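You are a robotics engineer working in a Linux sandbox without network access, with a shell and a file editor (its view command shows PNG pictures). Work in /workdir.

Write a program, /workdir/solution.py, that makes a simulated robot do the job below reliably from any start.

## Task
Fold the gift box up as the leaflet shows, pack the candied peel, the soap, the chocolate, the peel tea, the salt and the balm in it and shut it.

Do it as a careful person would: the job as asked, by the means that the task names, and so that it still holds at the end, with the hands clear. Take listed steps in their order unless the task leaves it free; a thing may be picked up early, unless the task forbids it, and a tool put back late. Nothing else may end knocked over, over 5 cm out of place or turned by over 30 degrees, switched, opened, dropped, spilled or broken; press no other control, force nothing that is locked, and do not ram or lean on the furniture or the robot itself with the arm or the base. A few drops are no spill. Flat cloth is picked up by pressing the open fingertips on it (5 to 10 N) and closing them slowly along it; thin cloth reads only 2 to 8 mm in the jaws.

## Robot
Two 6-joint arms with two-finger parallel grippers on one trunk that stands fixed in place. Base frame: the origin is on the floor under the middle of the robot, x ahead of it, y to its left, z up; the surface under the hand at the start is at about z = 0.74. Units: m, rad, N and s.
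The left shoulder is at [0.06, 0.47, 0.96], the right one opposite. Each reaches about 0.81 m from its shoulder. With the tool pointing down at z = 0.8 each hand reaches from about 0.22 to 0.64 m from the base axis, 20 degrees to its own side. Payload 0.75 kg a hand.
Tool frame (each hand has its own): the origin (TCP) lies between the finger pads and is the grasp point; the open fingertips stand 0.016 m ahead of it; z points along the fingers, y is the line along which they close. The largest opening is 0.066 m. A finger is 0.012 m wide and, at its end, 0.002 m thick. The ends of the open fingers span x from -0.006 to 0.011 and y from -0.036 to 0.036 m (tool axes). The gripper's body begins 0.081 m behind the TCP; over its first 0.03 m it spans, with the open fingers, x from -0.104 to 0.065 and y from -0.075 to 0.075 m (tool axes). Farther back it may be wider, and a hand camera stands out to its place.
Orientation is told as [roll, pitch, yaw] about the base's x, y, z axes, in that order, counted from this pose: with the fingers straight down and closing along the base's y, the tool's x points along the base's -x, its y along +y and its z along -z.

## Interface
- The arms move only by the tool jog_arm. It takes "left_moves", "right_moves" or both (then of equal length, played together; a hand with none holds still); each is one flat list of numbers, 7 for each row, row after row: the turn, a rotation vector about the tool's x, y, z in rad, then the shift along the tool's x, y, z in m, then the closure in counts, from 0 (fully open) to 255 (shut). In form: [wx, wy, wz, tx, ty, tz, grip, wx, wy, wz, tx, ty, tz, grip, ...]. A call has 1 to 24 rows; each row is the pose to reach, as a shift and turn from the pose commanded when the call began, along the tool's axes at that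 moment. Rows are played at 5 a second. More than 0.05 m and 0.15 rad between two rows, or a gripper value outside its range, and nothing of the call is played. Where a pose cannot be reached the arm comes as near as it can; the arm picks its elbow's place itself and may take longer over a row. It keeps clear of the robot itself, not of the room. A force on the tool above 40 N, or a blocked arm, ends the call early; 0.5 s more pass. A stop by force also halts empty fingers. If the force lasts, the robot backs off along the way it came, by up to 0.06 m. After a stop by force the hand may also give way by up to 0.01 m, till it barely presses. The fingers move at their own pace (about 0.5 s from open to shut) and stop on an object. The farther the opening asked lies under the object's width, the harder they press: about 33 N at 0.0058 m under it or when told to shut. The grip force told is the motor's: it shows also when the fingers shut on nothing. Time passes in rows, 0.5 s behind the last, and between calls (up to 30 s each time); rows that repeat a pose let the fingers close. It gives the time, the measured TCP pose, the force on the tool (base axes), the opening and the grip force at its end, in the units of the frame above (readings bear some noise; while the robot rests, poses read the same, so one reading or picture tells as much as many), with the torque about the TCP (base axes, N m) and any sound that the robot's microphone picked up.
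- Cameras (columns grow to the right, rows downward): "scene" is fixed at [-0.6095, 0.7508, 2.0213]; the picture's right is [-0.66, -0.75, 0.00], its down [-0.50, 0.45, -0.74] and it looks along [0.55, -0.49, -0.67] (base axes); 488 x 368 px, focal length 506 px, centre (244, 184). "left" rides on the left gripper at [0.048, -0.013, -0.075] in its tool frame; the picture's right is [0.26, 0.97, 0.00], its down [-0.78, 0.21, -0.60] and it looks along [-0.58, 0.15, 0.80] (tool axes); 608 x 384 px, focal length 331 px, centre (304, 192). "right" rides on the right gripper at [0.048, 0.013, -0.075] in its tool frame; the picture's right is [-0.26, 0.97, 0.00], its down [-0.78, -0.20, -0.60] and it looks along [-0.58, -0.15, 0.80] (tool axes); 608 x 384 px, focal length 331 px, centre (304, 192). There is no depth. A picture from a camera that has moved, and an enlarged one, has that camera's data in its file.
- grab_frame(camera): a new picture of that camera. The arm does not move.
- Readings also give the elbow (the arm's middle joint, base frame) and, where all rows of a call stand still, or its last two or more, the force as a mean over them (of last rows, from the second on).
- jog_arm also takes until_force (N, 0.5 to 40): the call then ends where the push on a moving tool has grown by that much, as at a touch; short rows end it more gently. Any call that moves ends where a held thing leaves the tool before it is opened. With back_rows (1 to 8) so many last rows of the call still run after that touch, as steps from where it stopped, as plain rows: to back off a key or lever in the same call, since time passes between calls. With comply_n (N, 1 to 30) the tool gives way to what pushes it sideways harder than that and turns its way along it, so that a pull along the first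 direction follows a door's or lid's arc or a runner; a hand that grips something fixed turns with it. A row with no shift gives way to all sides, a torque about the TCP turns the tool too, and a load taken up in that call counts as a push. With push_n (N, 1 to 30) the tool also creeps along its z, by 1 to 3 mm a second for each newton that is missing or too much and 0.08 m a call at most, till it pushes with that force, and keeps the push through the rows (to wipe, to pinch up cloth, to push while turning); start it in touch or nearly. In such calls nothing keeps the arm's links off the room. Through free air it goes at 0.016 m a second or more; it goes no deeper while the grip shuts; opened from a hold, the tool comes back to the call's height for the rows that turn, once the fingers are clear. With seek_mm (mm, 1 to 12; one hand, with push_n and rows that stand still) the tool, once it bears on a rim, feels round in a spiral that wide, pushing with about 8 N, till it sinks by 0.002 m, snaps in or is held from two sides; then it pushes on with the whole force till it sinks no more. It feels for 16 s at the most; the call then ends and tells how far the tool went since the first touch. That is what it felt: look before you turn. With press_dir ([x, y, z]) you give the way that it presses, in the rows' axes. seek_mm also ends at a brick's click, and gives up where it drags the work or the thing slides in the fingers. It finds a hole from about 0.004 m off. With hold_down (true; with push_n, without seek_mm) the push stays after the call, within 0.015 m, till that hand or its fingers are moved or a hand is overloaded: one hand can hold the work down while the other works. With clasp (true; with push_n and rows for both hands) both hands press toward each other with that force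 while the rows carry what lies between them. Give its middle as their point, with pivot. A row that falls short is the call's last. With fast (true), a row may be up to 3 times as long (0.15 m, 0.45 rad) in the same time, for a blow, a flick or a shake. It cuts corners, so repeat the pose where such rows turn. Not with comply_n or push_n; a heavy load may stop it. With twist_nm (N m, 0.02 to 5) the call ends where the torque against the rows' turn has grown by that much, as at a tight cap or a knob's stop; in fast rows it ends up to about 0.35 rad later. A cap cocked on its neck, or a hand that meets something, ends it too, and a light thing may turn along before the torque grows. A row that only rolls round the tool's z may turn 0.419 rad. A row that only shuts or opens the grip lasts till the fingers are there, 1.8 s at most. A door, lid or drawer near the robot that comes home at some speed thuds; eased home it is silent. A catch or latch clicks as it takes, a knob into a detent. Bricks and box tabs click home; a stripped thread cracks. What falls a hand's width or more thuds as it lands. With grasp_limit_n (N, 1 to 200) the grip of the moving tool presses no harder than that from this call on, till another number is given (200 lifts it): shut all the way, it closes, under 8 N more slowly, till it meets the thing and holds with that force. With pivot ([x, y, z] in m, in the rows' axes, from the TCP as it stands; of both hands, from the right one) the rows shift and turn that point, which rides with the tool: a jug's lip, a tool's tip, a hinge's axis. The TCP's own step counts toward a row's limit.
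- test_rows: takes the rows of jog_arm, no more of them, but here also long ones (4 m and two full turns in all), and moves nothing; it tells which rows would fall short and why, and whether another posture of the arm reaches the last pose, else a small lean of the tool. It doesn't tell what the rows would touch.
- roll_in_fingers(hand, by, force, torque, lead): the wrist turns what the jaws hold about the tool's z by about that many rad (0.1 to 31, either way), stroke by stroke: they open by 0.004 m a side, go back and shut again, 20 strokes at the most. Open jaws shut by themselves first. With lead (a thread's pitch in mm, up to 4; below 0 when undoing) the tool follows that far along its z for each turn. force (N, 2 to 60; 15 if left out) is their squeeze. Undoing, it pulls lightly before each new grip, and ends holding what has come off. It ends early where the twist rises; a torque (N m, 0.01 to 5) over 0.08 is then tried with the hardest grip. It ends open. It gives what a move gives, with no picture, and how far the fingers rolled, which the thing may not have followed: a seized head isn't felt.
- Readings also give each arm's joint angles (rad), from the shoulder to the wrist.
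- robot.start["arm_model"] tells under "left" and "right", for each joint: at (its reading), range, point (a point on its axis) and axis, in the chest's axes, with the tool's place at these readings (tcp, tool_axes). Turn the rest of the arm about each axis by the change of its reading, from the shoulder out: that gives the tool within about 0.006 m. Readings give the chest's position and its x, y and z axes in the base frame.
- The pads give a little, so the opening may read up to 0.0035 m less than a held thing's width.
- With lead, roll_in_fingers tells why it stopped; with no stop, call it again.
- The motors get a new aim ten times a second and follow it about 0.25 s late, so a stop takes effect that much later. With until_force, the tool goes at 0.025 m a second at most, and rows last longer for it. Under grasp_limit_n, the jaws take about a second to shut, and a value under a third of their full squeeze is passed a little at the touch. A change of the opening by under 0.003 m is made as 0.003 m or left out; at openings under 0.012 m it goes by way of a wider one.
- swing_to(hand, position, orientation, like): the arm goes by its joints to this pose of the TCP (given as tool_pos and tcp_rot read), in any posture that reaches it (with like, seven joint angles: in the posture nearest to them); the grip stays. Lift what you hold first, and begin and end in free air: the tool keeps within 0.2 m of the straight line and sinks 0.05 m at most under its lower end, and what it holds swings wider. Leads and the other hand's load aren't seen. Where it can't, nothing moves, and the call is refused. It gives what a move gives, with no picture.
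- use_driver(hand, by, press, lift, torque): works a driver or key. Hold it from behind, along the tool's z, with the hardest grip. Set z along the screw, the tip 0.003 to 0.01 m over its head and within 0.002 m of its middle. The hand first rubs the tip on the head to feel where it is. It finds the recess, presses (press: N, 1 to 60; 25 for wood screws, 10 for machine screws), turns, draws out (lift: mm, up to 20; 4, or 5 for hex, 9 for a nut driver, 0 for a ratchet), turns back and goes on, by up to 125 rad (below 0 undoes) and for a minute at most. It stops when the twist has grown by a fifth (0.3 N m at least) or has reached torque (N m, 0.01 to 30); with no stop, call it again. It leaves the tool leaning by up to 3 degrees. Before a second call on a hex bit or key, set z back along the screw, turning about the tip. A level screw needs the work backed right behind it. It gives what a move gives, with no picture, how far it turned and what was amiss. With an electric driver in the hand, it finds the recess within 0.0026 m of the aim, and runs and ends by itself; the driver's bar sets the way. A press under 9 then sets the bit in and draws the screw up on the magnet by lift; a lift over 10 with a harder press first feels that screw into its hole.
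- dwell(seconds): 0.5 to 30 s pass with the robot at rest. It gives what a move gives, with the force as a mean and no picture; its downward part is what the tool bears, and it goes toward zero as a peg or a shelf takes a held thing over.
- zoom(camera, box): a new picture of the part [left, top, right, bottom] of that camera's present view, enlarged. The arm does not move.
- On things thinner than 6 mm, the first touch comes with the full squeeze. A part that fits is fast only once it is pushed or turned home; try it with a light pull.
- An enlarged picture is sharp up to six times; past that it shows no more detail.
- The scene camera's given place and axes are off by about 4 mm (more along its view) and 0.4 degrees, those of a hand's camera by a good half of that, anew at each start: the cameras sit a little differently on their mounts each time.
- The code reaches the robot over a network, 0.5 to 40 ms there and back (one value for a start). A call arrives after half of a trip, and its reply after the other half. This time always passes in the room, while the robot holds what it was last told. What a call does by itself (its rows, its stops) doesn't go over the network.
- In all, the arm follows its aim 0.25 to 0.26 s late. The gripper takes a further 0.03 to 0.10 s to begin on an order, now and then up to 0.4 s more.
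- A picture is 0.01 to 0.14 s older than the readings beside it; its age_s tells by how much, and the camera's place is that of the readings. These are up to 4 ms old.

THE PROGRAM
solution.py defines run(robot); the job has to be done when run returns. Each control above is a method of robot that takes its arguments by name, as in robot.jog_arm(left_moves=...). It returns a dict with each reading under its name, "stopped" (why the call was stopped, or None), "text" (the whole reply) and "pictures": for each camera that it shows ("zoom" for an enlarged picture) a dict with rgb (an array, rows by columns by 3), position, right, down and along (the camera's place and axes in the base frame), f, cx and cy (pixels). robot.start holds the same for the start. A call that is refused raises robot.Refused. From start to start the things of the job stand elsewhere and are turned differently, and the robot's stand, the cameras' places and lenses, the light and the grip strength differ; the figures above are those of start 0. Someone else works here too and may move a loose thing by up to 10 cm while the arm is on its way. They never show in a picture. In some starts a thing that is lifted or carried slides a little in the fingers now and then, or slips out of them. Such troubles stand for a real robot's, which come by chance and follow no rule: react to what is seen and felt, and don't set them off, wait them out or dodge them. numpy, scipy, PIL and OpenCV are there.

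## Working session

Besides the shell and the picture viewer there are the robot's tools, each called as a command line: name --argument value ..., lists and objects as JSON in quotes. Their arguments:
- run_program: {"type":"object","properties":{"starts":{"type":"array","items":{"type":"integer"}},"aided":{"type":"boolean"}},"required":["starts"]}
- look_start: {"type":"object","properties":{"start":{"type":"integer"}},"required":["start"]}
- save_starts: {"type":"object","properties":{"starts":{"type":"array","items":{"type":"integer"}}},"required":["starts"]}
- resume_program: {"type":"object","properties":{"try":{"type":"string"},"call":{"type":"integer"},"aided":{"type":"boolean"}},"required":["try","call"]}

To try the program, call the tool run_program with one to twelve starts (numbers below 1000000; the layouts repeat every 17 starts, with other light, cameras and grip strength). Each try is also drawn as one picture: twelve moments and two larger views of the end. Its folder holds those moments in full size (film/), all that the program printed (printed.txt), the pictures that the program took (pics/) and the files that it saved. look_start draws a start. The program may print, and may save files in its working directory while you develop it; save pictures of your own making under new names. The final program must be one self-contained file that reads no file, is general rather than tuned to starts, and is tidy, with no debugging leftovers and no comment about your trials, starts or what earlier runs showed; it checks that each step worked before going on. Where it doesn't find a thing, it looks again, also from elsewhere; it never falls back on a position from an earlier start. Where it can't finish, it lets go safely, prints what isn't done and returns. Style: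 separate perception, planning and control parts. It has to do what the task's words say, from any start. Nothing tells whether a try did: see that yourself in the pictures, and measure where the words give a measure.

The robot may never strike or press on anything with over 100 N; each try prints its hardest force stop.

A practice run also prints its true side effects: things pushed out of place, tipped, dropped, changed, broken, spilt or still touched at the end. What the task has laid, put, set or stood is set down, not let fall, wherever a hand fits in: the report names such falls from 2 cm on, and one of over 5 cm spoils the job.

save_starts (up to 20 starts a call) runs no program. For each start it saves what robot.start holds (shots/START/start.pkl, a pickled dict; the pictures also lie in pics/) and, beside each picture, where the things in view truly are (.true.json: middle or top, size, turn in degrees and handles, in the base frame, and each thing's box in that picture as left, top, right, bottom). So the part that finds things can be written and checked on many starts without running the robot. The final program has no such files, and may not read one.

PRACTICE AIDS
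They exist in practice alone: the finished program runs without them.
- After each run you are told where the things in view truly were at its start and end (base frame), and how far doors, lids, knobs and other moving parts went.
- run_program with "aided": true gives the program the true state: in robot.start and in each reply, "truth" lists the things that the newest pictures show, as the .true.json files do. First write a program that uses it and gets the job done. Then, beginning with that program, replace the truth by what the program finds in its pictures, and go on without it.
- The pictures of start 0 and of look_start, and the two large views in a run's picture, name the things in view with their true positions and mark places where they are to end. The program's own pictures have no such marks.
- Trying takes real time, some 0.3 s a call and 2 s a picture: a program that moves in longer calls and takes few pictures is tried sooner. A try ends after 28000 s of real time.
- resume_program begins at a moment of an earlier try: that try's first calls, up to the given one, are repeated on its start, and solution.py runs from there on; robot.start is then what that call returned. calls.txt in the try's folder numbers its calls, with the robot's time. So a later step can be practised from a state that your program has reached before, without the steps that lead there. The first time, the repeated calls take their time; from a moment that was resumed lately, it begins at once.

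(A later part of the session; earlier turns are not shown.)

```bash
cd /workdir; cat src/d_planning.py; cat dev/dv.py dev/x_lid.py dev/fake.py dev/t1.py; cat solution.py
```

```text
# ======================================================================
# Planning: the moves of the job
# ======================================================================

CLEAR = 0.12
LOOKOUTS = {
    "left": [(-0.15, 0.3, 2.1, 0.85, 1.5, -0.1), (0.35, 0.2, 2.0, 0.15, 0.35, -1.65), (0.2, -0.1, 2.6, 1.3, 0.5, -2.1),
             (0.45, 0.65, 1.3, 0.0, 1.35, -2.15), (1.4, 0.55, 1.5, -1.25, 1.0, -2.35),
             (1.55, 0.1, 2.3, -1.65, 1.05, -1.85), (1.2, 0.6, 1.15, -0.1, 1.7, 0.65)],
    "right": [(0.6, 0.2, 2.1, -0.25, 0.4, -0.5), (1.4, 0.45, 1.6, -1.1, 0.75, -2.6), (0.6, 0.9, 0.85, 0.4, 1.6, -1.05),
              (0.1, 0.45, 2.0, 0.95, 1.3, -1.3), (1.4, 0.5, 1.4, -0.55, 1.6, 0.8), (0.3, 0.75, 1.4, 1.1, 1.15, 2.55),
              (0.15, -0.3, 2.6, 1.6, 0.8, 1.5)]}
PARKED = {hand: hand_pose(vec(0.33, -0.36 * MIRROR[hand], 0.95), -UP, vec(0, 1, 0)) for hand in HANDS}


def outward(hand, point):
    """The level direction from that hand's shoulder to a point."""
    return unit((point - SHOULDER[hand]) * [1, 1, 0])


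class Job:
    def __init__(self, body):
        self.body, self.arms = body, body.arms
        self.box = Box(FOLDING_PLACE)

    def note(self, text):
        pass

    # ---- getting about ----

    def move(self, hand, steps, speed=0.15):
        return self.body.move(speed=speed, **{hand: steps})

    def rise(self, hand, height=CLEAR):
        """Lets go of any push and takes the hand straight up."""
        arm = self.arms[hand]
        here = arm.tool if arm.push.any() else arm.goal
        if here[2, 3] < TABLE + height - 0.005:
            self.move(hand, [Step(here, push=0), shifted(here, UP * (TABLE + height - here[2, 3]))])

    def go_over(self, hand, T, width, height=CLEAR):
        arm = self.arms[hand]
        self.rise(hand, height)
        if arm.adrift:
            self.body.swing(hand, arm.aim)
        self.body.travel(hand, arm.joints(shifted(T, UP * max(TABLE + height - T[2, 3], 0))), width)

    def park(self, hand):
        self.go_over(hand, PARKED[hand], None)

    def make_good(self, hand, T, local=TIP, ways=(1, 1, 1), within=0.0012):
        """Moves on by what a point of the hand still lacks of its place in the pose T."""
        arm = self.arms[hand]
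        for _ in range(4):
            lack = (apply(T, local) - apply(arm.tool, local)) * ways
            if np.linalg.norm(lack) < within:
                break
            self.move(hand, [shifted(arm.goal, 0.8 * lack * min(1, 0.01 / np.linalg.norm(lack)))], 0.03)

    # ---- looking ----

    def get_bearings(self):
        """Finds the flat blank, and by it how both arms truly stand."""
        for hand in HANDS:
            self.body.swing(hand, self.arms[hand].joints(PARKED[hand]))
        for _ in range(4):
            views = []
            for hand in HANDS:
                for joints in LOOKOUTS[hand]:
                    self.body.travel(hand, vec(*joints), OPEN)
                    views.append(self.body.look(hand))
                self.park(hand)
            found = calibrate_on_blank(views)
            if found:
                errors, self.box = found
                for hand in HANDS:
                    self.arms[hand].errors = errors[hand]
                return
        raise Failed("the flat box was not found")

    def view_of(self, hand, point, distance=0.28, way=None, slope=66):
        """Looks at a point along the level direction `way`, from as nearly that slope as the arm allows."""
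        arm = self.arms[hand]
        way = outward(hand, point) if way is None else unit(way)
        right = np.cross(UP, way)

        def tool(slope):
            along = leaning(way, 100 - slope)
            place = point - distance * leaning(way, 90 - slope)
            return pose(np.column_stack([right, np.cross(along, right), along]), place) @ inverse(arm.told_mount)

        self.go_over(hand, arm.easiest(tool(s) for s in range(slope, 20, -4)), OPEN)
        return self.body.look(hand)

    def survey(self, hand, x, y, name=None, **how):
        """Looks at that part of the box and brings what is known of it up to date."""
        view = self.view_of(hand, self.box.point(x, y), **how)
        self.box, agreement = follow_box(view, self.box, name)
        return agreement

    # ---- holding and sliding the box ----

    def press(self, hand, x, y, force, lean):
        """Presses the shut fingers on a panel that lies flat, and learns by the touch how high they truly are."""
        arm = self.arms[hand]
        T = finger_pose(self.box.point(x, y, CARD / 2), leaning(vec(0, MIRROR[hand], 0), lean), vec(0, 1, 0))
        self.go_over(hand, T, 0)
        self.move(hand, [shifted(T, 0.012 * UP)])
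        self.move(hand, [T, Step(push=-force / 2 * UP), Step(push=-force * UP)], 0.03)
        arm.lift = np.clip(arm.lift + TABLE + CARD - arm.lowest(), -0.005, 0.005)

    def drag_to(self, place, hands):
        """Slides the box with the hands that press on it."""
        spots = {hand: apply(inverse(self.box.frame), apply(self.arms[hand].tool, TIP)) for hand in hands}
        way = [Box(self.box.place + t * (place - self.box.place), self.box.angles) for t in (1 / 3, 2 / 3, 1)]
        self.body.move(speed=0.06, **{
            hand: [shifted(self.arms[hand].goal, box.point(*spot) - self.box.point(*spot)) for box in way]
            for hand, spot in spots.items()})
        self.box = way[-1]
        for _ in range(5):
            lacks = {hand: (self.box.point(*spot) - apply(self.arms[hand].tool, TIP)) * [1, 1, 0]
                     for hand, spot in spots.items()}
            if max(map(np.linalg.norm, lacks.values())) < 0.002:
                break
            self.body.move(speed=0.04, **{hand: [shifted(self.arms[hand].goal, lack)] for hand, lack in lacks.items()})
        self.body.move(speed=0.04, **{hand: [self.arms[hand].tool] for hand in hands})

    def take(self, hand, name, point, along, states, force=15, depth=0.035, width=0.03):
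        """Grips a standing panel so that the hand can follow it through those states of the box."""
        arm = self.arms[hand]
        grips = [Grip(name, point, along, side) for side in (1, -1)]
        grips = [grip for grip in grips if all(arm.at_ease(grip.on(box)) for box in states)]
        if not grips:
            raise Failed(f"the {hand} hand cannot reach the {name}")
        grip = min(grips, key=lambda grip: max(abs(arm.joints(grip.on(box))[5]) for box in states))
        T = pose(grip.on(states[0])[:3, :3], grip.on(self.box)[:3, 3])
        above = shifted(T, -depth * T[:3, 2])
        self.go_over(hand, above, width)
        self.move(hand, [above])
        self.make_good(hand, above, within=0.002)
        self.body.limit_grip(hand, force)
        self.move(hand, [shifted(arm.goal, depth * T[:3, 2])], 0.06)
        self.make_good(hand, T)
        self.move(hand, [Step(width=0)] * 6)
        self.note("  gripped")
        return grip

    def let_go(self, hand, width=0.026, depth=0.04):
        arm = self.arms[hand]
        self.move(hand, [arm.tool] + [Step(width=width)] * 2, 0.05)
        self.move(hand, [shifted(arm.goal, -depth * arm.goal[:3, 2])], 0.08)

    def carry(self, hand, name, point, along, place):
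        """Takes the box to that place by a standing wall."""
        arm, start = self.arms[hand], self.box.place
        way = [Box(start + t * (place - start), self.box.angles) for t in np.linspace(0, 1, 5)]
        self.take(hand, name, point, along, way)
        held = inverse(self.box.frame) @ arm.tool
        self.move(hand, [shifted(box.frame @ held, 0.004 * UP) for box in way] + [way[-1].frame @ held], 0.07)
        self.box = way[-1]
        self.make_good(hand, self.box.frame @ held, within=0.002)
        self.let_go(hand)

    def fold_ear(self, hand, name, end=136):
        """Grips an ear, turns it well past square, holds it there and brings it back to where it rests."""
        wall, (x, y), _, _ = PANELS[name]
        across, along = np.sign(x), np.sign(y)

        def states(*degrees):
            return [self.box.folded({wall: rad(87), name: rad(a)}) for a in np.linspace(*degrees, 8)]

        there, back = states(np.degrees(self.box.angles[name]), end), states(end, rest_after(end) - 4)
        grip = self.take(hand, name, (across * 0.129, along * 0.110, 0), (-across, 0), there, 20)
        self.move(hand, [grip.on(box) for box in there], 0.05)
        self.make_good(hand, grip.on(there[-1]))
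        self.body.wait(6.0)
        self.note("  turned")
        self.box = self.box.folded({name: back[-1].angles[name]})
        self.move(hand, [grip.on(box) for box in back], 0.05)
        self.let_go(hand)

    # ---- folding a panel that lies flat, with one hand ----

    def stroke(self, hand, crease, depth, sway):
        """One finger pins the card behind a crease; the other takes the panel's edge up, and over where it can."""
        arm = self.arms[hand]
        side = 1 if np.cross(crease.up, crease.out) @ outward(hand, crease.hinge) < 0 else -1
        reach, height = depth * np.cos(rad(crease.fold)), depth * np.sin(rad(max(crease.fold, 0)))
        flat = height < 0.004

        def rolled(point, finger, degrees, gap):
            return finger_pose(point, unit(sway - crease.way(degrees + 90)), side * crease.way(degrees), finger, gap)

        self.body.limit_grip(hand, 8)
        if flat:
            width = min(depth + 0.014, OPEN)
            foot = crease.hinge + (depth + 0.006) * crease.out - CARD / 2 * UP
            self.land(hand, rolled(foot, side, -6, width), width, 3)
            foot = foot - 0.007 * crease.out
            self.move(hand, [shifted(arm.goal, -0.007 * crease.out)], 0.02)
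            self.make_good(hand, rolled(foot, side, -6, width), pad_end(side, width), (1, 1, 0), 0.0015)
            foot = apply(arm.tool, pad_end(side, width)) * [1, 1, 0] + TABLE * UP
            self.move(hand, [Step(rolled(foot, side, -5, width), push=-15 * UP)], 0.02)
            level = arm.lowest(side)
            for degrees in np.arange(-3.0, 1.5, 0.35):
                self.move(hand, [rolled(foot, side, degrees, width)], 0.02)
                if arm.lowest(side) > max(level + 0.0003, arm.lowest(-side) - 0.0033):
                    break
            self.note(f"  level {degrees:.1f} rise {(arm.lowest(side) - level) * 1000:.2f}")
            start, back, height = degrees, arm.width - depth, 0.0
        else:
            start, back = -1.0, min(OPEN - 0.005 - reach + FLARE * height, 0.032)
            self.land(hand, rolled(crease.hinge - back * crease.out + CARD / 2 * UP, -side, start, OPEN), OPEN, 15)
        pin = apply(arm.tool, pad_end(-side, arm.width)) * [1, 1, 0] + (TABLE + CARD) * UP
        back = back if flat else (crease.hinge - pin) @ crease.out

        def lead(degrees):
            """By how much the panel is ahead of the hand's roll while its edge sticks to the finger."""
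            return np.arcsin(min((height + back * np.sin(rad(degrees))) / depth, 0.93))

        def carried(degrees):
            gap = depth * np.cos(lead(degrees)) + back * np.cos(rad(degrees)) - FLARE * height
            return Step(rolled(pin, -side, degrees, gap), gap - (0.010 if flat else 0.007))

        roll = 42
        self.move(hand, [carried(start)] * 5, 0.02)
        self.note("  touch")
        rolls = np.r_[np.arange(start, 4, 0.5 if flat else 1), np.linspace(4, roll, 26 if flat else 17)]
        self.move(hand, [carried(a) for a in rolls], 0.035)
        fold = roll + np.degrees(lead(roll))
        if lead(roll) > rad(58):
            self.note("  rolled")
            lean = rad(roll) + FLARE
            fold = min(np.degrees(lean + np.arccos(-np.cos(lean) * back / depth)), 139 if depth > 0.05 else 170)
            gap = (back * np.sin(rad(fold)) + CARD) / np.sin(rad(fold - roll))
            self.body.limit_grip(hand, 16)
            self.move(hand, [Step(rolled(pin, -side, roll, gap), max(gap - 0.006, 0), -17 * UP)], 0.008)
        self.body.wait(6.0)
        self.note(f"  held {fold:.0f} back {back * 1000:.1f} grip {arm.grip * 1000:.1f}")
        self.move(hand, [Step(rolled(pin, -side, roll, OPEN), OPEN, -10 * UP)], 0.02)
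        self.move(hand, [Step(arm.tool, push=0), shifted(rolled(pin, -side, roll, OPEN), 0.005 * UP),
                         shifted(rolled(pin + 0.004 * crease.out, -side, 15, OPEN), 0.012 * UP)], 0.06)
        return rest_after(fold)

    def land(self, hand, T, width, force):
        """Comes down on the pose T from above and presses there."""
        hover = shifted(T, 0.008 * UP)
        self.go_over(hand, T, width)
        self.move(hand, [shifted(T, 0.06 * UP)])
        self.make_good(hand, shifted(T, 0.06 * UP), within=0.002)
        self.move(hand, [hover], 0.08)
        self.make_good(hand, hover)
        self.move(hand, [shifted(self.arms[hand].goal, -0.008 * UP), Step(push=-force / 2 * UP),
                         Step(push=-force * UP)], 0.03)

    def fold_flat_panel(self, hand, name, at, depth, sway, goal):
        for _ in range(8):
            crease = Crease(self.box, name, at)
            if crease.fold > goal:
                return
            rest = self.stroke(hand, crease, depth, sway)
            self.box = self.box.folded({name: rad(rest)})
            x, y, _ = apply(inverse(self.box.frame), crease.hinge)
            self.survey(hand, 0.5 * x, y - 0.03, name)
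            self.note(f"{name} {rest:.0f}")
        raise Failed(f"the {name} would not fold")

    # ---- the front wall ----

    def front(self, wall, roll):
        """The box with its front wall at one angle and the two creases of the wall's top at another, together."""
        return self.box.folded({"front wall": rad(wall), "wall top": rad(roll / 2), "inner wall": rad(roll / 2)})

    def raise_front_wall(self):
        """Grips the inner wall and stands the front wall up by it, long enough for its crease to set."""
        roll = np.degrees(self.box.angles["wall top"] + self.box.angles["inner wall"])
        self.box = self.front(0, roll)
        there = [self.front(*state) for state in np.linspace((0, max(roll, 42)), (92, 12), 9)]
        back = [self.front(*state) for state in np.linspace((92, 12), (50, 25), 4)]
        grip = self.take("right", "inner wall", (-0.025, -0.183, 0), (0, 1), there, 20)
        self.move("right", [grip.on(box) for box in there], 0.05)
        self.make_good("right", grip.on(there[-1]))
        self.body.wait(6.0)
        self.note("  raised")
        self.move("right", [grip.on(box) for box in back], 0.05)
        self.box = back[-1]
        self.let_go("right")

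    def fold_wall_top(self, low=36, end=112):
        """Grips the narrow wall top itself, so that only its outer crease bends, and turns it past square."""
        wall, top, inner = (np.degrees(self.box.angles[name]) for name in ("front wall", "wall top", "inner wall"))

        def states(first, last, count):
            return [self.box.folded({"front wall": rad(a), "wall top": rad(b), "inner wall": 0.0})
                    for a, b in np.linspace(first, last, count)]

        there, back = states((wall, top + inner), (low, end), 9), states((low, end), (wall - 3, rest_after(end)), 4)
        grip = self.take("left", "wall top", (-0.02, -0.139, 0), (0, 1), there, 30, 0.07, 0.04)
        for k, box in enumerate(there):
            self.move("left", [Step(grip.on(box), push=-min(k, 4) * UP)], 0.04)
            if k % 2 == 0:
                self.note(f"  turning {k}")
        self.make_good("left", grip.on(there[-1]))
        self.note("  turned")
        self.body.wait(6.0)
        self.note("  turned")
        self.move("left", [Step(grip.on(box), push=0) for box in back], 0.05)
        self.box = back[-1]
        self.let_go("left", 0.03, 0.07)

    def former(self, wall, top, inner, radius, clear, off=0.0):
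        """One fingertip on the inner wall and the other just clear of the front wall, with the creases so folded."""
        inward = self.box.way(0, 1)
        box = self.box.folded({"front wall": rad(wall), "wall top": rad(top), "inner wall": rad(inner)})
        tip = Crease(box, "inner wall").point(inner, radius, CARD / 2 + off)
        span = tip - Crease(box, "front wall").point(wall, 0.026, CARD / 2 + clear)
        lean = np.clip(np.degrees(np.arctan2(span @ UP, span @ inward)), -5, 52)
        gap = min(np.linalg.norm(span), OPEN)
        return Step(hand_pose(tip, leaning(inward, lean), inward, pad_end(1, gap)), gap,
                    np.interp(wall, (50, 90), (0, 2)) * inward)

    def roll_front_wall(self, stages):
        """One finger draws the inner wall over and down while the other comes to bear on the front wall."""
        start = self.former(*stages[0])
        self.body.limit_grip("right", 30)
        self.go_over("right", start.tool, OPEN)
        self.move("right", [start])
        self.make_good("right", start.tool, within=0.002)
        self.note("  ready")
        for first, last in zip(stages, stages[1:]):
            self.move("right", [self.former(*state) for state in np.linspace(first, last, 8)], 0.04)
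            self.note(f"  formed {last[:3]}")
        self.move("right", [Step(width=0, push=-5 * UP)] * 8)
        self.body.wait(3.0)
        self.note("  squeezed")
        self.box = self.front(90, 180).folded({name: rad(90) for name in ("left side", "right side", "left front ear", "right front ear")})

    # ---- the back wall and the lid ----

    def from_behind(self, point, lean):
        """The left hand's pose with its shut fingertips at that point, pointing toward the box's front."""
        return hand_pose(point, leaning(self.box.way(0, -1), lean), self.box.way(0, 1, -1))

    def on_lid(self, wall, lid, radius, lean):
        box = self.box.folded({"back wall": rad(wall), "lid": rad(lid)})
        return self.from_behind(Crease(box, "lid").point(lid, radius, CARD / 2 + 0.002), lean)
from load import *
import pickle,os,json
from PIL import Image
class Rec:
    """counts calls, keeps last truth"""
    keep=False
    def __init__(s,robot): s._r=robot; s.n=0; s.start=robot.start; s.Refused=robot.Refused; s.truth=robot.start.get('truth'); s.log=[]
    def __getattr__(s,k):
        f=getattr(s._r,k)
        def g(**kw):
            s.n+=1; r=f(**kw)
            if r.get('truth'):
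                new={t['name']:t for t in r['truth']}
                if s.keep and s.truth: new={**{t['name']:t for t in s.truth},**new}
                s.truth=list(new.values())
            if r.get('stopped'): print('  STOP',s.n,r['stopped'])
            for line in r.get('text','').split('\n'):
                if re.search('click|thud|sound|heard|crack|microph',line): print('  SOUND',s.n,line[:200],[k for k in r if not k.startswith(('left','right'))])
            return r
        return g
SHORT={'right side':'RS','left side':'LS','right back ear':'RBE','left back ear':'LBE','right front ear':'RFE','left front ear':'LFE','front wall':'FW','wall top':'WT','inner wall':'IW','back wall':'BW','lid':'LID','right lid wing':'RW','left lid wing':'LW','lid flap':'FLAP'}
LONG={v:k for k,v in SHORT.items()}
def tr(robot,allp=False):
    if not robot.truth: return ''
    d={t['name']:t for t in robot.truth}; b=d.get('gift box')
    o=f"box {b['centre']} y{b['yaw']:.0f} t{b['tilt']} " if b else ''
    return o+' '.join(f"{SHORT[n]}={d['gift box '+n]['now']:g}" for n in SHORT if 'gift box '+n in d and (allp or abs(d['gift box '+n]['now'])>0.6))
def ckpt(name,robot,state):
    import copy
    B=state['B']; r=B.robot; B.robot=None; rep=B.reply; B.reply={k:v for k,v in rep.items() if k!='pictures'}
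    pickle.dump((robot.n,state),open(name+'.pkl','wb')); B.robot=r; print('CKPT',name,robot.n)
def resume(path,robot):
    n,state=pickle.load(open('/workdir/runs/'+path+'.pkl','rb')); robot.n=n; state['B'].robot=robot
    for a in state['B'].arms.values(): a.__dict__.setdefault('adrift',False); a.__dict__.setdefault('wanted',a.ordered)
    return state
def snap(robot,P,half=0.1):
    c=pickle.load(open('/workdir/dev/scene_cam.pkl','rb')) if 'pictures' not in robot.start or 'scene' not in robot.start['pictures'] else robot.start['pictures']['scene']
    q=np.asarray(P)-c['position']; d=q@c['along']; u=c['cx']+c['f']*q@c['right']/d; v=c['cy']+c['f']*q@c['down']/d; w=c['f']*half/d
    robot.zoom(camera='scene',box=[int(max(u-w,0)),int(max(v-.75*w,0)),int(min(u+w,488)),int(min(v+.75*w,368))])
def setcam(i):
    c=pickle.load(open(f'/workdir/shots/{i}/start.pkl','rb'))['pictures']['scene']; pickle.dump(c,open('/workdir/dev/scene_cam.pkl','wb'))

def overlay(view,box,name=None):
    im=view.rgb.copy(); im[view.hidden>0]=im[view.hidden>0]//2+np.uint8([0,0,60])
    for n,F in box.frames().items():
        Q=in_front(apply(inverse(view.camera)@F,OUTLINES[n]))
        if len(Q)>2: cv2.polylines(im,[np.round(np.clip(view.pixels(Q),-3e4,3e4)*16).astype(np.int32)],True,(0,255,0),1,cv2.LINE_AA,4)
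    if name: Image.fromarray(im).save(name+'.png')
    return im
def bs(box): return f"({box.place[0]*1000:.1f},{box.place[1]*1000:.1f},{np.degrees(box.place[2]):.1f}) "+' '.join(f"{SHORT[n]}={np.degrees(a):.0f}" for n,a in box.angles.items() if abs(a)>0.02)
class DevJob(Job):
    verbose=True; watch='left'; cheat=False; both=False
    def __init__(s,body,box=None):
        super().__init__(body)
        if box is not None: s.box=box
    def note(s,text):
        r=s.body.robot
        if text.startswith(' '):
            if not s.verbose: return
            a=s.body.arms[s.watch]; r.grab_frame(camera=s.watch)
            if s.both: r.keep=True; r.grab_frame(camera=OTHER[s.watch]); r.grab_frame(camera='scene'); r.keep=False
            print(f"[{r.n}] {text}: w={a.width*1000:.1f} sq={a.squeeze:.0f} F={np.linalg.norm(a.force):.0f} e={(a.tool[:3,3]-a.goal[:3,3])*1000} | {tr(r)}"); return
        print(f"[{r.n}] {text}: {bs(s.box)} sh={getattr(s,'sh',0):.2f} | {tr(r)}")
    def view_of(s,*a,**k):
        s.view=super().view_of(*a,**k); r=s.body.robot
        v=s.view; pickle.dump(dict(rgb=v.rgb,f=v.f,centre=v.centre,camera=v.camera,hidden=v.hidden>0,truth=r.truth,box=s.box,hand=v.hand),open(f'view{r.n:03d}.pkl','wb'))
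        return s.view
    def survey(s,*a,**k):
        ag=super().survey(*a,**k); s.sh=ag.share(); overlay(s.view,s.box,f'ov{s.body.robot.n:03d}')
        if s.cheat:
            for t in s.body.robot.truth:
                n=t['name'][9:]
                if n in s.box.angles and abs(np.degrees(s.box.angles[n])-t['now'])>3: print('   cheat',n,round(np.degrees(s.box.angles[n])),t['now']); s.box=s.box.folded({n:rad(t['now'])})
        return ag
def save(name,J): ckpt(name,J.body.robot,dict(B=J.body,box=J.box))
def again(path,robot):
    robot=Rec(robot); S=resume(path,robot); return DevJob(S['B'],S['box'])
from dv import *
def lift_lid(J):
    J.press('right',0.0,-0.005,18,20)
    st=lambda *d:[J.box.folded({'back wall':rad(a*0.3),'lid':rad(a*0.7)}) for a in np.linspace(*d,6)]
    there=st(0,46)
    g=J.take('left','lid flap',(0.0,0.315,0),(0,-1),there,15)
    J.move('left',[g.on(b) for b in there],0.08); J.make_good('left',g.on(there[-1]),within=0.003); J.body.wait(5); J.note('  lifted')
    back=st(46,18); J.move('left',[g.on(b) for b in back],0.08); J.box=back[-1]
    J.let_go('left'); J.note('  let go'); J.note('lift')
def tip(J,y,z,lean): return J.from_behind(J.box.point(0,y,z),lean)
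def push_up(J):
    T=tip(J,0.315,0.012,45)
    J.go_over('left',T,0,0.14)
    J.move('left',[T,tip(J,0.272,0.012,45),tip(J,0.258,0.06,70)],0.08); J.note('  scooped')
    J.move('left',[tip(J,0.215,0.07,75),tip(J,0.165,0.06,72)],0.06); J.make_good('left',tip(J,0.165,0.06,72),within=0.003); J.note('  under')
    for w,l in ((30,36),(45,33),(60,32),(72,32)):
        T=J.on_lid(w,l,0.048,72); J.move('left',[T],0.05); J.make_good('left',T,within=0.003); J.note(f'  wall {w} {l}')
    J.body.wait(6); J.note('  held')
    J.move('left',[J.on_lid(55,25,0.048,72),J.on_lid(35,15,0.055,72)],0.08); J.note('  back'); J.note('push')
    J.box=J.box.folded({'back wall':rad(38),'lid':rad(18)})
def backstop(J):
    T=hand_pose(J.box.point(0,-0.068,0.056),leaning(J.box.way(0,1),50),J.box.way(0,1))
    J.rise('right'); J.go_over('right',T,0,0.14); J.move('right',[shifted(T,0.012*UP)]); J.make_good('right',shifted(T,0.012*UP))
    J.move('right',[T,Step(push=-6*UP),Step(push=-12*UP)],0.03)
def close(J):
    for w,l,r,lean in ((55,25,0.048,72),(75,32,0.048,72),(90,38,0.05,70)):
        T=J.on_lid(w,l,r,lean); J.move('left',[T],0.05); J.make_good('left',T,within=0.003); J.note(f'  close {w} {l}')
def shut(J):
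    R=J.arms['right']; J.move('right',[Step(R.tool,push=0),shifted(R.tool,J.box.way(0,-0.04,0.02))])
    for w,l,r,lean in ((90,50,0.06,60),(90,62,0.07,52),(90,70,0.075,48),(90,76,0.075,45),(90,83,0.075,42),(90,90,0.075,38)):
        T=J.on_lid(w,l,r,lean); J.move('left',[T],0.05); J.make_good('left',T,within=0.003); snap(J.body.robot,J.box.point(0,0.0,0.05),0.16) if hasattr(J.body.robot,'zoom') else 0; J.note(f'  close {w} {l}')
    J.move('left',[Step(push=-10*UP)]*5); J.note('  pressed'); J.note('close')
"""kinematic dry run: checks reach and clearances"""
from dv import *
from scipy.spatial import cKDTree, ConvexHull
def surf(h,step=0.008):
    H=ConvexHull(h); out=[]
    for s in H.simplices:
        a,b,c=h[s]; n=int(max(np.linalg.norm(a-b),np.linalg.norm(a-c),np.linalg.norm(b-c))/step)+1
        out+=[a+(b-a)*i/n+(c-a)*j/n for i in range(n+1) for j in range(n+1-i)]
    out=np.array(out); return out[np.unique(np.round(out/step*1.3),axis=0,return_index=True)[1]]
_H=hand_hulls(0); FP=[surf(h) for h in _H[:2]]; BP=np.vstack([surf(h,0.012) for h in _H[2:]])
def pts(hand,q,w):
    e,wr,T=chain(hand,q)
    return apply(T,np.vstack([FP[0]+[0,w/2,0],FP[1]-[0,w/2,0]])),apply(T,BP),e+(wr-e)*np.linspace(0,1,12)[:,None]
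class DryBody(Body):
    def __init__(s,start=11):
        class R: pass
        r=R(); r.start=pickle.load(open(f'/workdir/shots/{start}/start.pkl','rb')); super().__init__(r); s.reset(); s.job=None; s.rows=0
    def reset(s): s.m=dict(hands=9,table=9,stand=9,leaf=9,box=9,bend=9,q1=0,q5=0,q4=9,q3=0)
    def report(s,tag): print(f"{tag:22s}",' '.join(f"{k}={v*1000:.0f}" if k in('hands','table','stand','leaf','box') else f"{k}={v:.2f}" for k,v in s.m.items()),'rows',s.rows); s.reset()
    def play(s,plan,**kw):
        for row in zip(*plan.values()):
            s.rows+=1
            for h,(q,st) in zip(plan,row):
                a=s.arms[h]; a.aim=a.q=q; a.read=forward(h,q); a.grip=a.width=st.width; a.push=st.push
            P={h:pts(h,a.q,a.width) for h,a in s.arms.items()}; m=s.m
            L,R=[np.vstack(P[h][:2]) for h in HANDS]
            m['hands']=min(m['hands'],cKDTree(L).query(R,distance_upper_bound=0.1)[0].min(),cKDTree(L).query(P['right'][2])[0].min()-0.04,cKDTree(R).query(P['left'][2])[0].min()-0.04)
            for h in plan:
                A=np.vstack(P[h][:2]); q=s.arms[h].q
                m['table']=min(m['table'],P[h][1][:,2].min()-TABLE)
                m['stand']=min(m['stand'],np.maximum(A[:,0]-0.183,A[:,2]-0.835).min())
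                m['leaf']=min(m['leaf'],np.maximum.reduce([0.61+(A[:,2]-TABLE)*0.35-A[:,0],A[:,1]-0.2,A[:,2]-1.05]).min())
                if s.job is not None:
                    fr=s.job.box.frames(); rim=np.einsum('nij,nj->ni',np.array([fr[n] for n in NAMES])[RIM_PANEL][:,:3],np.c_[RIM_POINT,np.ones(len(RIM_POINT))])
                    m['box']=min(m['box'],cKDTree(rim).query(P[h][1])[0].min())
                m['bend']=min(m['bend'],q[2]-CRANK); m['q1']=max(m['q1'],q[1]); m['q5']=max(m['q5'],abs(q[5])); m['q4']=min(m['q4'],q[4]); m['q3']=max(m['q3'],abs(q[3]))
        return True
    def limit_grip(s,h,f): pass
    def wait(s,t): s.rows+=int(t*5)
    def look(s,h): return None
    def swing(s,h,q): s.arms[h].adrift=False; s.travel(h,q)
class DryJob(Job):
    def note(s,text):
        if not text.startswith(" "): s.body.report(text)
    def survey(s,hand,x,y,name=None,**how): s.view_of(hand,s.box.point(x,y),**how)
def dry(place=(0.399,0.06,0.244),angles={}):
    B=DryBody(); J=DryJob(B); J.box=Box(place,{LONG[k]:rad(v) for k,v in angles.items()}); B.job=J; J.park('left'); J.park('right'); B.reset(); return J
import sys; sys.path.insert(0,'/workdir/dev')
from fake import *
from x_lid import *
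A=dict(RS=89,LS=89,RBE=75,LBE=75,RFE=90,LFE=90,FW=90,WT=78,IW=101,RW=90,LW=90,FLAP=94)
J=dry((0.37,0.02,0.0),A)
lift_lid(J); push_up(J); backstop(J); close(J); shut(J)
print(J.from_behind(J.box.point(0,0.1,0.085),80)[:3,0])
import sys; sys.path.insert(0,'/workdir/dev')
from x_lid import *
def run(robot):
    J=again('053_start11/carried',robot); J.watch='left'; J.cheat=True; J.both=True
    L,R=J.arms['left'],J.arms['right']; B=J.body
    lift_lid(J); push_up(J); snap(B.robot,J.box.point(0,0.08,0.05),0.22); save('bw',J)
```

```bash
cd /workdir; cat src/b_perception.py
```

```text
# ======================================================================
# Perception
# ======================================================================

def camera_pose(picture):
    u, _, v = np.linalg.svd(np.column_stack([picture["right"], picture["down"], picture["along"]]))
    return pose(u @ v, picture["position"])


def sample(image, uv):
    grid = uv.reshape(-1, 1, 2) if uv.ndim == 2 else uv
    grid = grid.astype(np.float32)
    return cv2.remap(image, grid[..., 0], grid[..., 1], cv2.INTER_LINEAR).reshape(uv.shape[:-1] + image.shape[2:])


def in_front(points, near=0.01):
    """The part of a polygon (camera frame) that lies before the camera."""
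    kept = []
    for a, b in zip(points, np.roll(points, -1, 0)):
        if a[2] >= near:
            kept.append(a)
        if (a[2] >= near) != (b[2] >= near):
            kept.append(a + (b - a) * (near - a[2]) / (b[2] - a[2]))
    return np.array(kept)


class View:
    """A picture from a hand's camera, with the arm's state at that time."""

    def __init__(self, picture, hand, told_mount, width, errors):
        self.rgb, self.f = picture["rgb"], picture["f"]
        self.centre = vec(picture["cx"] - 0.5, picture["cy"] - 0.5)
        self.shape = self.rgb.shape[:2]
        self.hand, self.told_mount, self.width = hand, told_mount, width
        self.read = camera_pose(picture) @ inverse(told_mount)
        self.q = joints_for(hand, self.read)
        self.camera = self.camera_by(errors)
        soft = cv2.GaussianBlur(self.rgb.astype(np.float32), (0, 0), 0.7)
        self.warmth = soft[..., 0] - soft[..., 2]
        tint = np.log(soft[..., 0] + 12) - np.log(soft[..., 2] + 12)
        self.tint = tint
        self.hidden = np.zeros(self.shape, np.float32)
        for hull in finger_hulls(width):
            self.hide(apply(inverse(errors.mount(told_mount)), hull), 8 if errors.values.any() else 20)

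    @property
    def evidence(self):
        """+1 where card is seen, -1 where something else is, 0 where the robot hides it."""
        return (np.where(self.tint > 0.25, 1, -1) * (1 - self.hidden)).astype(np.float32)

    def camera_by(self, errors):
        return errors.tool(self.q, self.read) @ errors.mount(self.told_mount)

    def pixels(self, Q):
        """Pixels of points given in the camera's frame."""
        return self.centre + self.f * Q[..., :2] / np.maximum(Q[..., 2:], 1e-3)

    def project(self, P):
        return self.pixels(apply(inverse(self.camera), P))

    def on_plane(self, uv, z):
        rays = np.concatenate([(uv - self.centre) / self.f, np.ones(uv.shape[:-1] + (1,))], -1) @ self.camera[:3, :3].T
        return self.camera[:3, 3] + rays * ((z - self.camera[2, 3]) / np.minimum(rays[..., 2:], -1e-3))

    def hide(self, Q, margin, near=0.006):
        """Marks what the convex body with the corners Q (camera frame) covers."""
        front, back = Q[Q[:, 2] >= near], Q[Q[:, 2] < near]
        if len(front) == 0:
            return
        if len(back):
            t = (near - front[:, None, 2]) / (back[None, :, 2] - front[:, None, 2])
            front = np.vstack([front, (front[:, None] + t[..., None] * (back[None] - front[:, None])).reshape(-1, 3)])
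        hull = cv2.convexHull(np.clip(self.pixels(front), -2e4, 2e4).astype(np.int32))
        cv2.fillConvexPoly(self.hidden, hull, 1.0)
        cv2.polylines(self.hidden, [hull], True, 1.0, 2 * margin)

    def card_edges(self, uv, outward, reach, hidden=None):
        """How far along `outward` the card ends, near each pixel uv, and where such an end was found."""
        k = 3
        steps = np.arange(-reach - k, reach + k + 1.0)
        line = uv[:, None] + steps[None, :, None] * outward[:, None]
        warmth, tint = sample(self.warmth, line), sample(self.tint, line)
        lost = sample(1 - (self.hidden if hidden is None else hidden), line) < 0.99

        def at(offset):
            return slice(k + offset, len(steps) - k + offset)

        drop = warmth[:, at(-1)] - warmth[:, at(1)] + 0.5 * (warmth[:, at(-2)] - warmth[:, at(2)])
        fits = (tint[:, at(-3)] > 0.2) & (tint[:, at(-3)] - tint[:, at(3)] > 0.15) & ~lost[:, at(-3)] & ~lost[:, at(3)]
        score = np.where(fits, drop, 0) * np.exp(-0.5 * (steps[at(0)] / (0.9 * reach)) ** 2)
        i, j = np.arange(len(uv)), np.clip(score.argmax(1), 1, score.shape[1] - 2)
        a, b, c = drop[i, j - 1], drop[i, j], drop[i, j + 1]
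        offset = steps[at(0)][j] + np.clip(0.5 * (a - c) / np.minimum(a - 2 * b + c, -1e-3), -1, 1)
        visible = ~lost[:, len(steps) // 2]
        return offset, (score[i, j] > 8) & visible, visible


def _rim_points(step=0.004):
    rows = []
    for index, name in enumerate(NAMES):
        for a, b in zip(OUTLINES[name], np.roll(OUTLINES[name], -1, 0)):
            n = int(np.linalg.norm(b - a) / step)
            rows += [[index, *(a + (k + 0.5) / n * (b - a)), *unit(b - a)] for k in range(n)]
    rows = np.array(rows)
    return rows[:, 0].astype(int), rows[:, 1:4], rows[:, 4:]


def _carried_by(name):
    return [] if name is None else [name] + _carried_by(PANELS[name][0])


RIM_PANEL, RIM_POINT, RIM_WAY = _rim_points()
MOVES = np.array([[crease in _carried_by(name) for crease in NAMES] for name in NAMES])


def box_mask(view, box, camera=None):
    to_camera = inverse(view.camera if camera is None else camera)
    mask = np.zeros(view.shape, np.uint8)
    for name, frame in box.frames().items():
        Q = in_front(apply(to_camera @ frame, OUTLINES[name]))
        if len(Q) > 2:
            cv2.fillPoly(mask, [np.round(np.clip(view.pixels(Q), -3e4, 3e4) * 16).astype(np.int32)], 1, 8, 4)
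    return mask.astype(np.float32)


def silhouette(view, box, camera):
    """Points on the box's outline as seen: their panels, places (camera frame) and outward ways (picture)."""
    frames = box.frames()
    T = np.array([inverse(camera) @ frames[name] for name in NAMES])[RIM_PANEL]
    Q = np.einsum("nij,nj->ni", T[:, :3, :3], RIM_POINT) + T[:, :3, 3]
    uv = view.pixels(Q)
    along = view.pixels(Q + 1e-3 * np.einsum("nij,nj->ni", T[:, :3, :3], RIM_WAY)) - uv
    outward = along[:, ::-1] * [1, -1] / (np.linalg.norm(along, axis=1, keepdims=True) + 1e-9)
    mask = box_mask(view, box, camera)
    step = sample(mask, uv - 3 * outward) - sample(mask, uv + 3 * outward)
    outward *= np.sign(step)[:, None]
    keep = ((abs(step) > 0.8) & (Q[:, 2] > 0.03) & (sample(mask, uv + 6 * outward) < 0.2)
            & np.all((uv > 5) & (uv < vec(*view.shape[::-1]) - 6), axis=1))
    face = T[:, :3, 2]
    Q = Q + face * np.sign(((view.pixels(Q + 1e-3 * face) - uv) * outward).sum(1))[:, None] * CARD / 2
    return RIM_PANEL[keep], Q[keep], outward[keep]


def pixel_rates(view, Q, outward):
    """Pixels moved outward for each metre that the points Q move (camera frame)."""
    return np.column_stack([outward, -(outward * Q[:, :2]).sum(1) / Q[:, 2]]) * view.f / Q[:, 2:]


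def robust_step(J, offsets, prior, pull, reach):
    """Least squares that lets go of strays; gives the step, its information and the residuals."""
    x = np.zeros(J.shape[1])
    for scale in (1.0, 0.5, 0.25, 0.25, 0.25, 0.25):
        weight = 1 / (1 + ((offsets - J @ x) / (scale * reach)) ** 2) / (reach / 3) ** 2
        information = (J * weight[:, None]).T @ J
        x = np.linalg.solve(information + prior, (J * weight[:, None]).T @ offsets + prior @ pull)
    return x, information, offsets - J @ x


def fit_camera(view, box, camera, reaches=(40, 40, 30, 20, 14, 10, 6, 4, 3, 3)):
    """The camera's pose by the box's outline, its information, and the share of the outline that agrees."""
    prior = np.diag([1 / 0.02 ** 2] * 3 + [1 / 0.004 ** 2] * 3)
    for reach in reaches:
        _, Q, outward = silhouette(view, box, camera)
        if len(Q) < 20:
            return None
        offsets, found, visible = view.card_edges(view.pixels(Q), outward, reach)
        if found.sum() < 20:
            return None
        rates = pixel_rates(view, Q[found], outward[found])
        J = -np.hstack([np.cross(Q[found], rates), rates])
        x, information, rest = robust_step(J, offsets[found], prior, np.zeros(6), reach)
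        camera = camera @ twist(x)
    return camera, information, (abs(rest) < 1).sum() / max(visible.sum(), 60)


def fit_box(views, box, doubt, slack=0.01, reaches=(30, 20, 14, 10, 6, 4, 3, 3)):
    """The box as the views show it, and the share of each panel's outline that agrees.

    `doubt` tells for some creases by how many degrees they may be off; `slack` does so for the place, in m.
    """
    spread = np.r_[slack, slack, slack * 6, [rad(doubt.get(name, 0.5)) for name in NAMES[1:]],
                   np.tile([0.002] * 3 + [0.0006] * 3, len(views))]
    first = np.r_[box.place, list(box.angles.values()), np.zeros(6 * len(views))]
    x, n = first.copy(), 2 + len(NAMES)
    for reach in reaches:
        creases = [Crease(box, name) for name in NAMES[1:]]
        blocks, offsets, panels, shown = [], [], [], []
        for k, view in enumerate(views):
            camera = view.camera @ twist(x[n + 6 * k:n + 6 * k + 6])
            panel, Q, outward = silhouette(view, box, camera)
            if len(Q) == 0:
                continue
            offset, found, visible = view.card_edges(view.pixels(Q), outward, reach)
            shown.append(panel[visible])
            panel, Q = panel[found], Q[found]
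            rates = pixel_rates(view, Q, outward[found])
            P, ways = apply(camera, Q), rates @ camera[:3, :3].T
            J = np.zeros((len(Q), len(x)))
            J[:, :2] = ways[:, :2]
            J[:, 2] = (np.cross(UP, P - box.point(0, 0)) * ways).sum(1)
            for c, crease in enumerate(creases):
                J[:, 3 + c] = (np.cross(crease.axis, P - crease.hinge) * ways).sum(1) * MOVES[panel, c + 1]
            J[:, n + 6 * k:n + 6 * k + 6] = -np.hstack([np.cross(Q, rates), rates])
            blocks.append(J), offsets.append(offset[found]), panels.append(panel)
        if sum(map(len, blocks)) < 20:
            return box, Agreement(np.zeros(0, int), np.zeros(0, int))
        step, _, rest = robust_step(np.vstack(blocks), np.concatenate(offsets), np.diag(4 / spread ** 2), first - x,
                                    reach)
        x += step
        box = Box(x[:3], dict(zip(NAMES[1:], x[3:n])))
    return box, Agreement(np.concatenate(shown), np.concatenate(panels)[abs(rest) < 1.5])


class Agreement:
    """For each panel, how many points of its outline should be seen, and how many were."""

    def __init__(self, shown, found):
        self.shown, self.found = (np.bincount(panels, minlength=len(NAMES)) for panels in (shown, found))

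    def share(self, *names):
        picks = [NAMES.index(name) for name in names or NAMES]
        return self.found[picks].sum() / max(self.shown[picks].sum(), 10 if names else 40)


def search_box(view, box, count=5):
    """Likely places of the box, anywhere near: its shadow from the camera is matched with the card seen."""
    cell, low, half, found = 0.005, vec(-0.2, -0.6), 76, []
    grid = low + cell * np.stack(np.mgrid[:250, :260], -1)
    Q = apply(inverse(view.camera), np.concatenate([grid, np.full(grid.shape[:2] + (1,), TABLE)], -1))
    evidence = sample(view.evidence, view.pixels(Q)) * (Q[..., 2] > 0.02)
    eye = view.camera[:3, 3]
    for yaw in np.arange(-np.pi, np.pi, rad(5)):
        shape = np.zeros((2 * half + 1,) * 2, np.float32)
        for name, frame in Box([*box.place[:2], yaw], box.angles).frames().items():
            P = apply(frame, OUTLINES[name])
            P = eye + (P - eye) * (eye[2] - TABLE) / np.maximum(eye[2] - P[:, 2:], 0.03)
            corners = (P[:, :2] - box.place[:2])[:, ::-1] / cell + half
            cv2.fillPoly(shape, [np.round(corners * 16).astype(np.int32)], 1.0, 8, 4)
        score = cv2.matchTemplate(evidence, shape, cv2.TM_CCORR)
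        at = np.unravel_index(score.argmax(), score.shape)
        found.append((score.max(), Box([*(low + cell * (np.array(at) + half)), yaw], box.angles)))
    return [box for _, box in sorted(found, key=lambda item: -item[0])[:count]]


def search_fold(view, box, name, degrees):
    """The box with that crease at the one of these angles that covers the card seen best."""
    evidence = view.evidence
    return max((box.folded({name: rad(a)}) for a in degrees), key=lambda box: (box_mask(view, box) * evidence).sum())


def follow_box(view, box, name=None):
    """The box as it is now, given how it was thought to be and the crease that was last worked on."""
    doubt = {crease: 4 for crease, angle in box.angles.items() if angle > rad(8)}

    def fitted(box, slack):
        if name is None:
            return fit_box([view], box, doubt, slack)
        box = fit_box([view], box, {**doubt, name: 15}, slack, (30, 20, 12, 6))[0]
        box = search_fold(view, box, name, range(0, 125, 3))
        return fit_box([view], box, {**doubt, name: 10}, 0.004, (12, 8, 6, 4, 3, 3))

    fits = [fitted(box, 0.01)]
    if fits[0][1].share() < 0.85:
        fits += [fitted(guess, 0.015) for guess in search_box(view, box)]
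    return max(fits, key=lambda fit: fit[1].share())


def finger_edges():
    """Points and ways along the fingers' outline as their own camera sees it, and a point within."""
    y, rows = OPEN / 2, []
    lines = (((0.0008, y, 0.016), (0.0074, y, 0.016), 8),
             ((-0.0014, y + 0.0002, 0.014), (-0.0149, y + 0.0038, -0.024), 16),
             ((0.0095, y + 0.0041, 0.013), (0.0152, y + 0.015, -0.014), 16))
    for side in (vec(1, 1, 1), vec(1, -1, 1)):
        for a, b, n in lines:
            a, b = side * a, side * b
            rows += [[a + t * (b - a), unit(b - a), side * (0.002, y + 0.004, -0.002)] for t in np.linspace(0, 1, n)]
    return np.moveaxis(np.array(rows), 1, 0)


def find_fingertips(views):
    """Where the middle between the open fingertips lies in the camera's frame, from views over the card."""
    to_camera = inverse(views[0].told_mount)
    points, ways, within = finger_edges()
    shift, nothing = np.zeros(3), np.zeros(views[0].shape, np.float32)
    for reach in (30, 30, 18, 10, 5, 3, 3):
        Q = apply(to_camera, points) + shift
        uv = views[0].pixels(Q)
        along = views[0].pixels(Q + 1e-3 * ways @ to_camera[:3, :3].T) - uv
        inward = along[:, ::-1] * [1, -1] / np.linalg.norm(along, axis=1, keepdims=True)
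        inward *= np.sign(((views[0].pixels(apply(to_camera, within) + shift) - uv) * inward).sum(1))[:, None]
        seen = [view.card_edges(uv, inward, reach, nothing) for view in views]
        J = np.vstack([pixel_rates(views[0], Q, inward)[found] for _, found, _ in seen])
        offsets = np.concatenate([offsets[found] for offsets, found, _ in seen])
        x, information, _ = robust_step(J, offsets, np.eye(3) / 0.003 ** 2, -shift, reach)
        shift += x
    return apply(to_camera, TIP) + shift, information


def whitener(information, noise):
    """Weights for a measurement with that information and some further, independent noise."""
    n = len(information)
    covariance = np.linalg.inv(information + 1e-3 * np.eye(n)) + np.diag(np.square(noise))
    return np.linalg.cholesky(np.linalg.inv(covariance)).T


def calibrate(sightings, fingertips):
    """The errors of both arms and the blank's place that best explain all sightings, and each one's misfit.

    A sighting is (view, camera pose in the blank's frame, its information, the blank's rough place).
    """
    n = len(ArmErrors.SPREAD)
    weights = [whitener(information / 4, [0.0015] * 3 + [0.0004] * 3) for _, _, information, _ in sightings]
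    tip_weights = {hand: whitener(information / 4, [0.0002] * 3) for hand, (_, information) in fingertips.items()}
    mounts = {view.hand: view.told_mount for view, *_ in sightings}

    def unpack(x):
        return {hand: ArmErrors(hand, x[k * n:(k + 1) * n]) for k, hand in enumerate(HANDS)}, x[2 * n:]

    def misfit(x):
        errors, place = unpack(x)
        rows = [x[:2 * n] / np.tile(ArmErrors.SPREAD, 2)]
        for hand, (tip, _) in fingertips.items():
            rows.append(tip_weights[hand] @ (apply(inverse(errors[hand].mount(mounts[hand])), TIP) - tip))
        for (view, camera, _, _), weight in zip(sightings, weights):
            seen = Box(place).frame @ camera
            rows.append(weight @ twist_of(inverse(seen) @ view.camera_by(errors[view.hand])))
        return np.concatenate(rows)

    x = np.r_[np.zeros(2 * n), np.median([place for *_, place in sightings], axis=0)]
    x = least_squares(misfit, x, x_scale=0.01, max_nfev=15).x
    x = least_squares(misfit, x, x_scale=0.01, loss="soft_l1", f_scale=2.0, max_nfev=15).x
    rest = np.sqrt((misfit(x)[-6 * len(sightings):].reshape(-1, 6) ** 2).mean(1))
    return (*unpack(x), rest)


def calibrate_on_blank(views):
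    """The arms' errors and the flat blank's place from views of it, or None where they don't agree."""
    def sighting(view, guesses, camera):
        fits = [(fit_camera(view, box, camera), box) for box in guesses]
        fits = [(fit, box) for fit, box in fits if fit and fit[2] > 0.8]
        if fits:
            (camera, information, _), box = max(fits, key=lambda item: item[0][2])
            return view, inverse(box.frame) @ camera, information, box.place

    fingertips = {hand: find_fingertips([view for view in views if view.hand == hand]) for hand in HANDS}
    sightings = [sighting(view, search_box(view, Box(FOLDING_PLACE), 4), view.camera) for view in views]
    for _ in range(2):
        sightings = [found for found in sightings if found]
        if min(sum(found[0].hand == hand for found in sightings) for hand in HANDS) < 3:
            return None
        errors, place, rest = calibrate(sightings, fingertips)
        sightings = [sighting(view, [Box(place)], view.camera_by(errors[view.hand])) for view in views]
    good = [sum(found is not None and found[0].hand == hand for found in sightings) for hand in HANDS]
    return (errors, Box(place)) if rest.max() < 2.5 and min(good) >= 6 else None
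```

```bash
cd /workdir; ls runs | tail -12; ls runs/054_start11 runs/054_start11/pics | head -80; cat runs/054_start11/printed.txt | head -60; ls pics | head
```

```text
043_start11
044_start11
045_start11
046_start11
047_start11
048_start11
049_start11
050_start11
051_start11
052_start11
053_start11
054_start11
runs/054_start11:
bw.pkl
calls.txt
film
film.png
pics
printed.txt
solution.py

runs/054_start11/pics:
1065_left.json
1065_left.png
1066_right.json
1066_right.png
1067_scene.json
1067_scene.png
1070_left.json
1070_left.png
1071_right.json
1071_right.png
1072_scene.json
1072_scene.png
1076_left.json
1076_left.png
1077_right.json
1077_right.png
1078_scene.json
1078_scene.png
1082_left.json
1082_left.png
1083_right.json
1083_right.png
1084_scene.json
1084_scene.png
1088_left.json
1088_left.png
1089_right.json
1089_right.png
1090_scene.json
1090_scene.png
1094_left.json
1094_left.png
1095_right.json
1095_right.png
1096_scene.json
1096_scene.png
1099_left.json
1099_left.png
1100_right.json
1100_right.png
1101_scene.json
1101_scene.png
1107_left.json
1107_left.png
1108_right.json
1108_right.png
1109_scene.json
1109_scene.png
1115_left.json
1115_left.png
1116_right.json
1116_right.png
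1117_scene.json
1117_scene.png
1119_left.json
1119_left.png
1120_right.json
1120_right.png
1121_scene.json
1121_scene.png
1123_left.json
1123_left.png
1124_right.json
1124_right.png
1125_scene.json
1125_scene.png
1126_zoom.json
1126_zoom.png
[998]   gripped: w=2.1 sq=15 F=6 e=[-1.   1.1 -1.5] | box [0.369, 0.023, 0.741] y0 t0 RS=88.7 LS=88.7 RBE=75.1 FW=89.6 WT=78.1 IW=101 RW=90.3 FLAP=93.9
[1003]   lifted: w=2.1 sq=15 F=12 e=[-0.4  2.   0.3] | box [0.369, 0.023, 0.741] y0 t0 RS=88.6 LS=88.7 FW=89.6 WT=78.1 IW=101 LID=31.6 RW=90.3 FLAP=94.7
[1009]   let go: w=26.2 sq=0 F=5 e=[ 0.5 -1.2  1.3] | box [0.369, 0.024, 0.741] y0 t0 RS=88.6 LS=88.7 RBE=75.2 LBE=75.6 FW=89.6 WT=78.1 IW=101 FLAP=92.3
[1009] lift: (368.1,20.1,-0.3) RS=90 LS=89 RBE=76 LBE=74 RFE=90 LFE=90 FW=92 WT=77 IW=101 BW=5 LID=13 RW=92 LW=89 FLAP=94 sh=0.00 | box [0.369, 0.024, 0.741] y0 t0 RS=88.6 LS=88.7 RBE=75.2 LBE=75.6 FW=89.6 WT=78.1 IW=101 FLAP=92.3
[1015]   scooped: w=0.4 sq=0 F=6 e=[0.5 0.8 0.1] | box [0.37, 0.023, 0.741] y0 t0 RS=88.6 LS=88.7 FW=89.6 WT=78.1 IW=101 LID=21.5 RW=90.3 FLAP=92.3
[1021]   under: w=0.2 sq=0 F=11 e=[6.5 6.3 0. ] | box [0.37, 0.023, 0.741] y0 t0 RS=88.5 FW=89.6 WT=78.1 IW=101 BW=15.3 LID=44.4 RW=90.3 FLAP=92.3
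[1027]   wall 30 36: w=0.4 sq=0 F=8 e=[4.6 4.7 0.8] | box [0.37, 0.023, 0.741] y0 t0 RS=88.4 FW=89.6 WT=78.1 IW=101 BW=15.7 LID=59 RW=90.3 FLAP=92.3
[1032]   wall 45 33: w=0.4 sq=0 F=4 e=[3.  3.2 2.4] | box [0.37, 0.023, 0.741] y0 t0 RS=88.4 FW=89.6 WT=78.1 IW=101 BW=15.7 LID=75.4 RW=90.3 FLAP=92.3
[1040]   wall 60 32: w=0.6 sq=0 F=9 e=[11.   9.8  1.8] | box [0.37, 0.023, 0.741] y0 t0 RS=88.5 FW=89.6 WT=78.1 IW=101 BW=19 LID=87.8 RW=90.3 FLAP=92.3
[1048]   wall 72 32: w=0.0 sq=0 F=7 e=[8.1 3.5 5.1] | box [0.37, 0.023, 0.741] y0 t0 RS=88.5 FW=89.6 WT=78.1 IW=101 BW=34.4 LID=88.7 LW=107.8 FLAP=92.3
[1052]   held: w=0.0 sq=0 F=5 e=[8.1 3.6 4.7] | box [0.37, 0.023, 0.741] y0 t0 RS=88.5 FW=89.6 WT=78.1 IW=101 BW=33.9 LID=89.3 LW=108.2 FLAP=92.3
[1056]   back: w=0.6 sq=0 F=3 e=[ 0.5 -0.   0.6] | box [0.37, 0.023, 0.741] y0 t0 RS=88.5 LS=88.5 FW=89.6 WT=78.1 IW=101 BW=14.8 LID=50.2 RW=90.3 FLAP=92.3
[1056] push: (368.1,20.1,-0.3) RS=90 LS=89 RBE=76 LBE=74 RFE=90 LFE=90 FW=92 WT=77 IW=101 BW=5 LID=13 RW=92 LW=89 FLAP=94 sh=0.00 | box [0.37, 0.023, 0.741] y0 t0 RS=88.5 LS=88.5 FW=89.6 WT=78.1 IW=101 BW=14.8 LID=50.2 RW=90.3 FLAP=92.3
CKPT bw 1057
```

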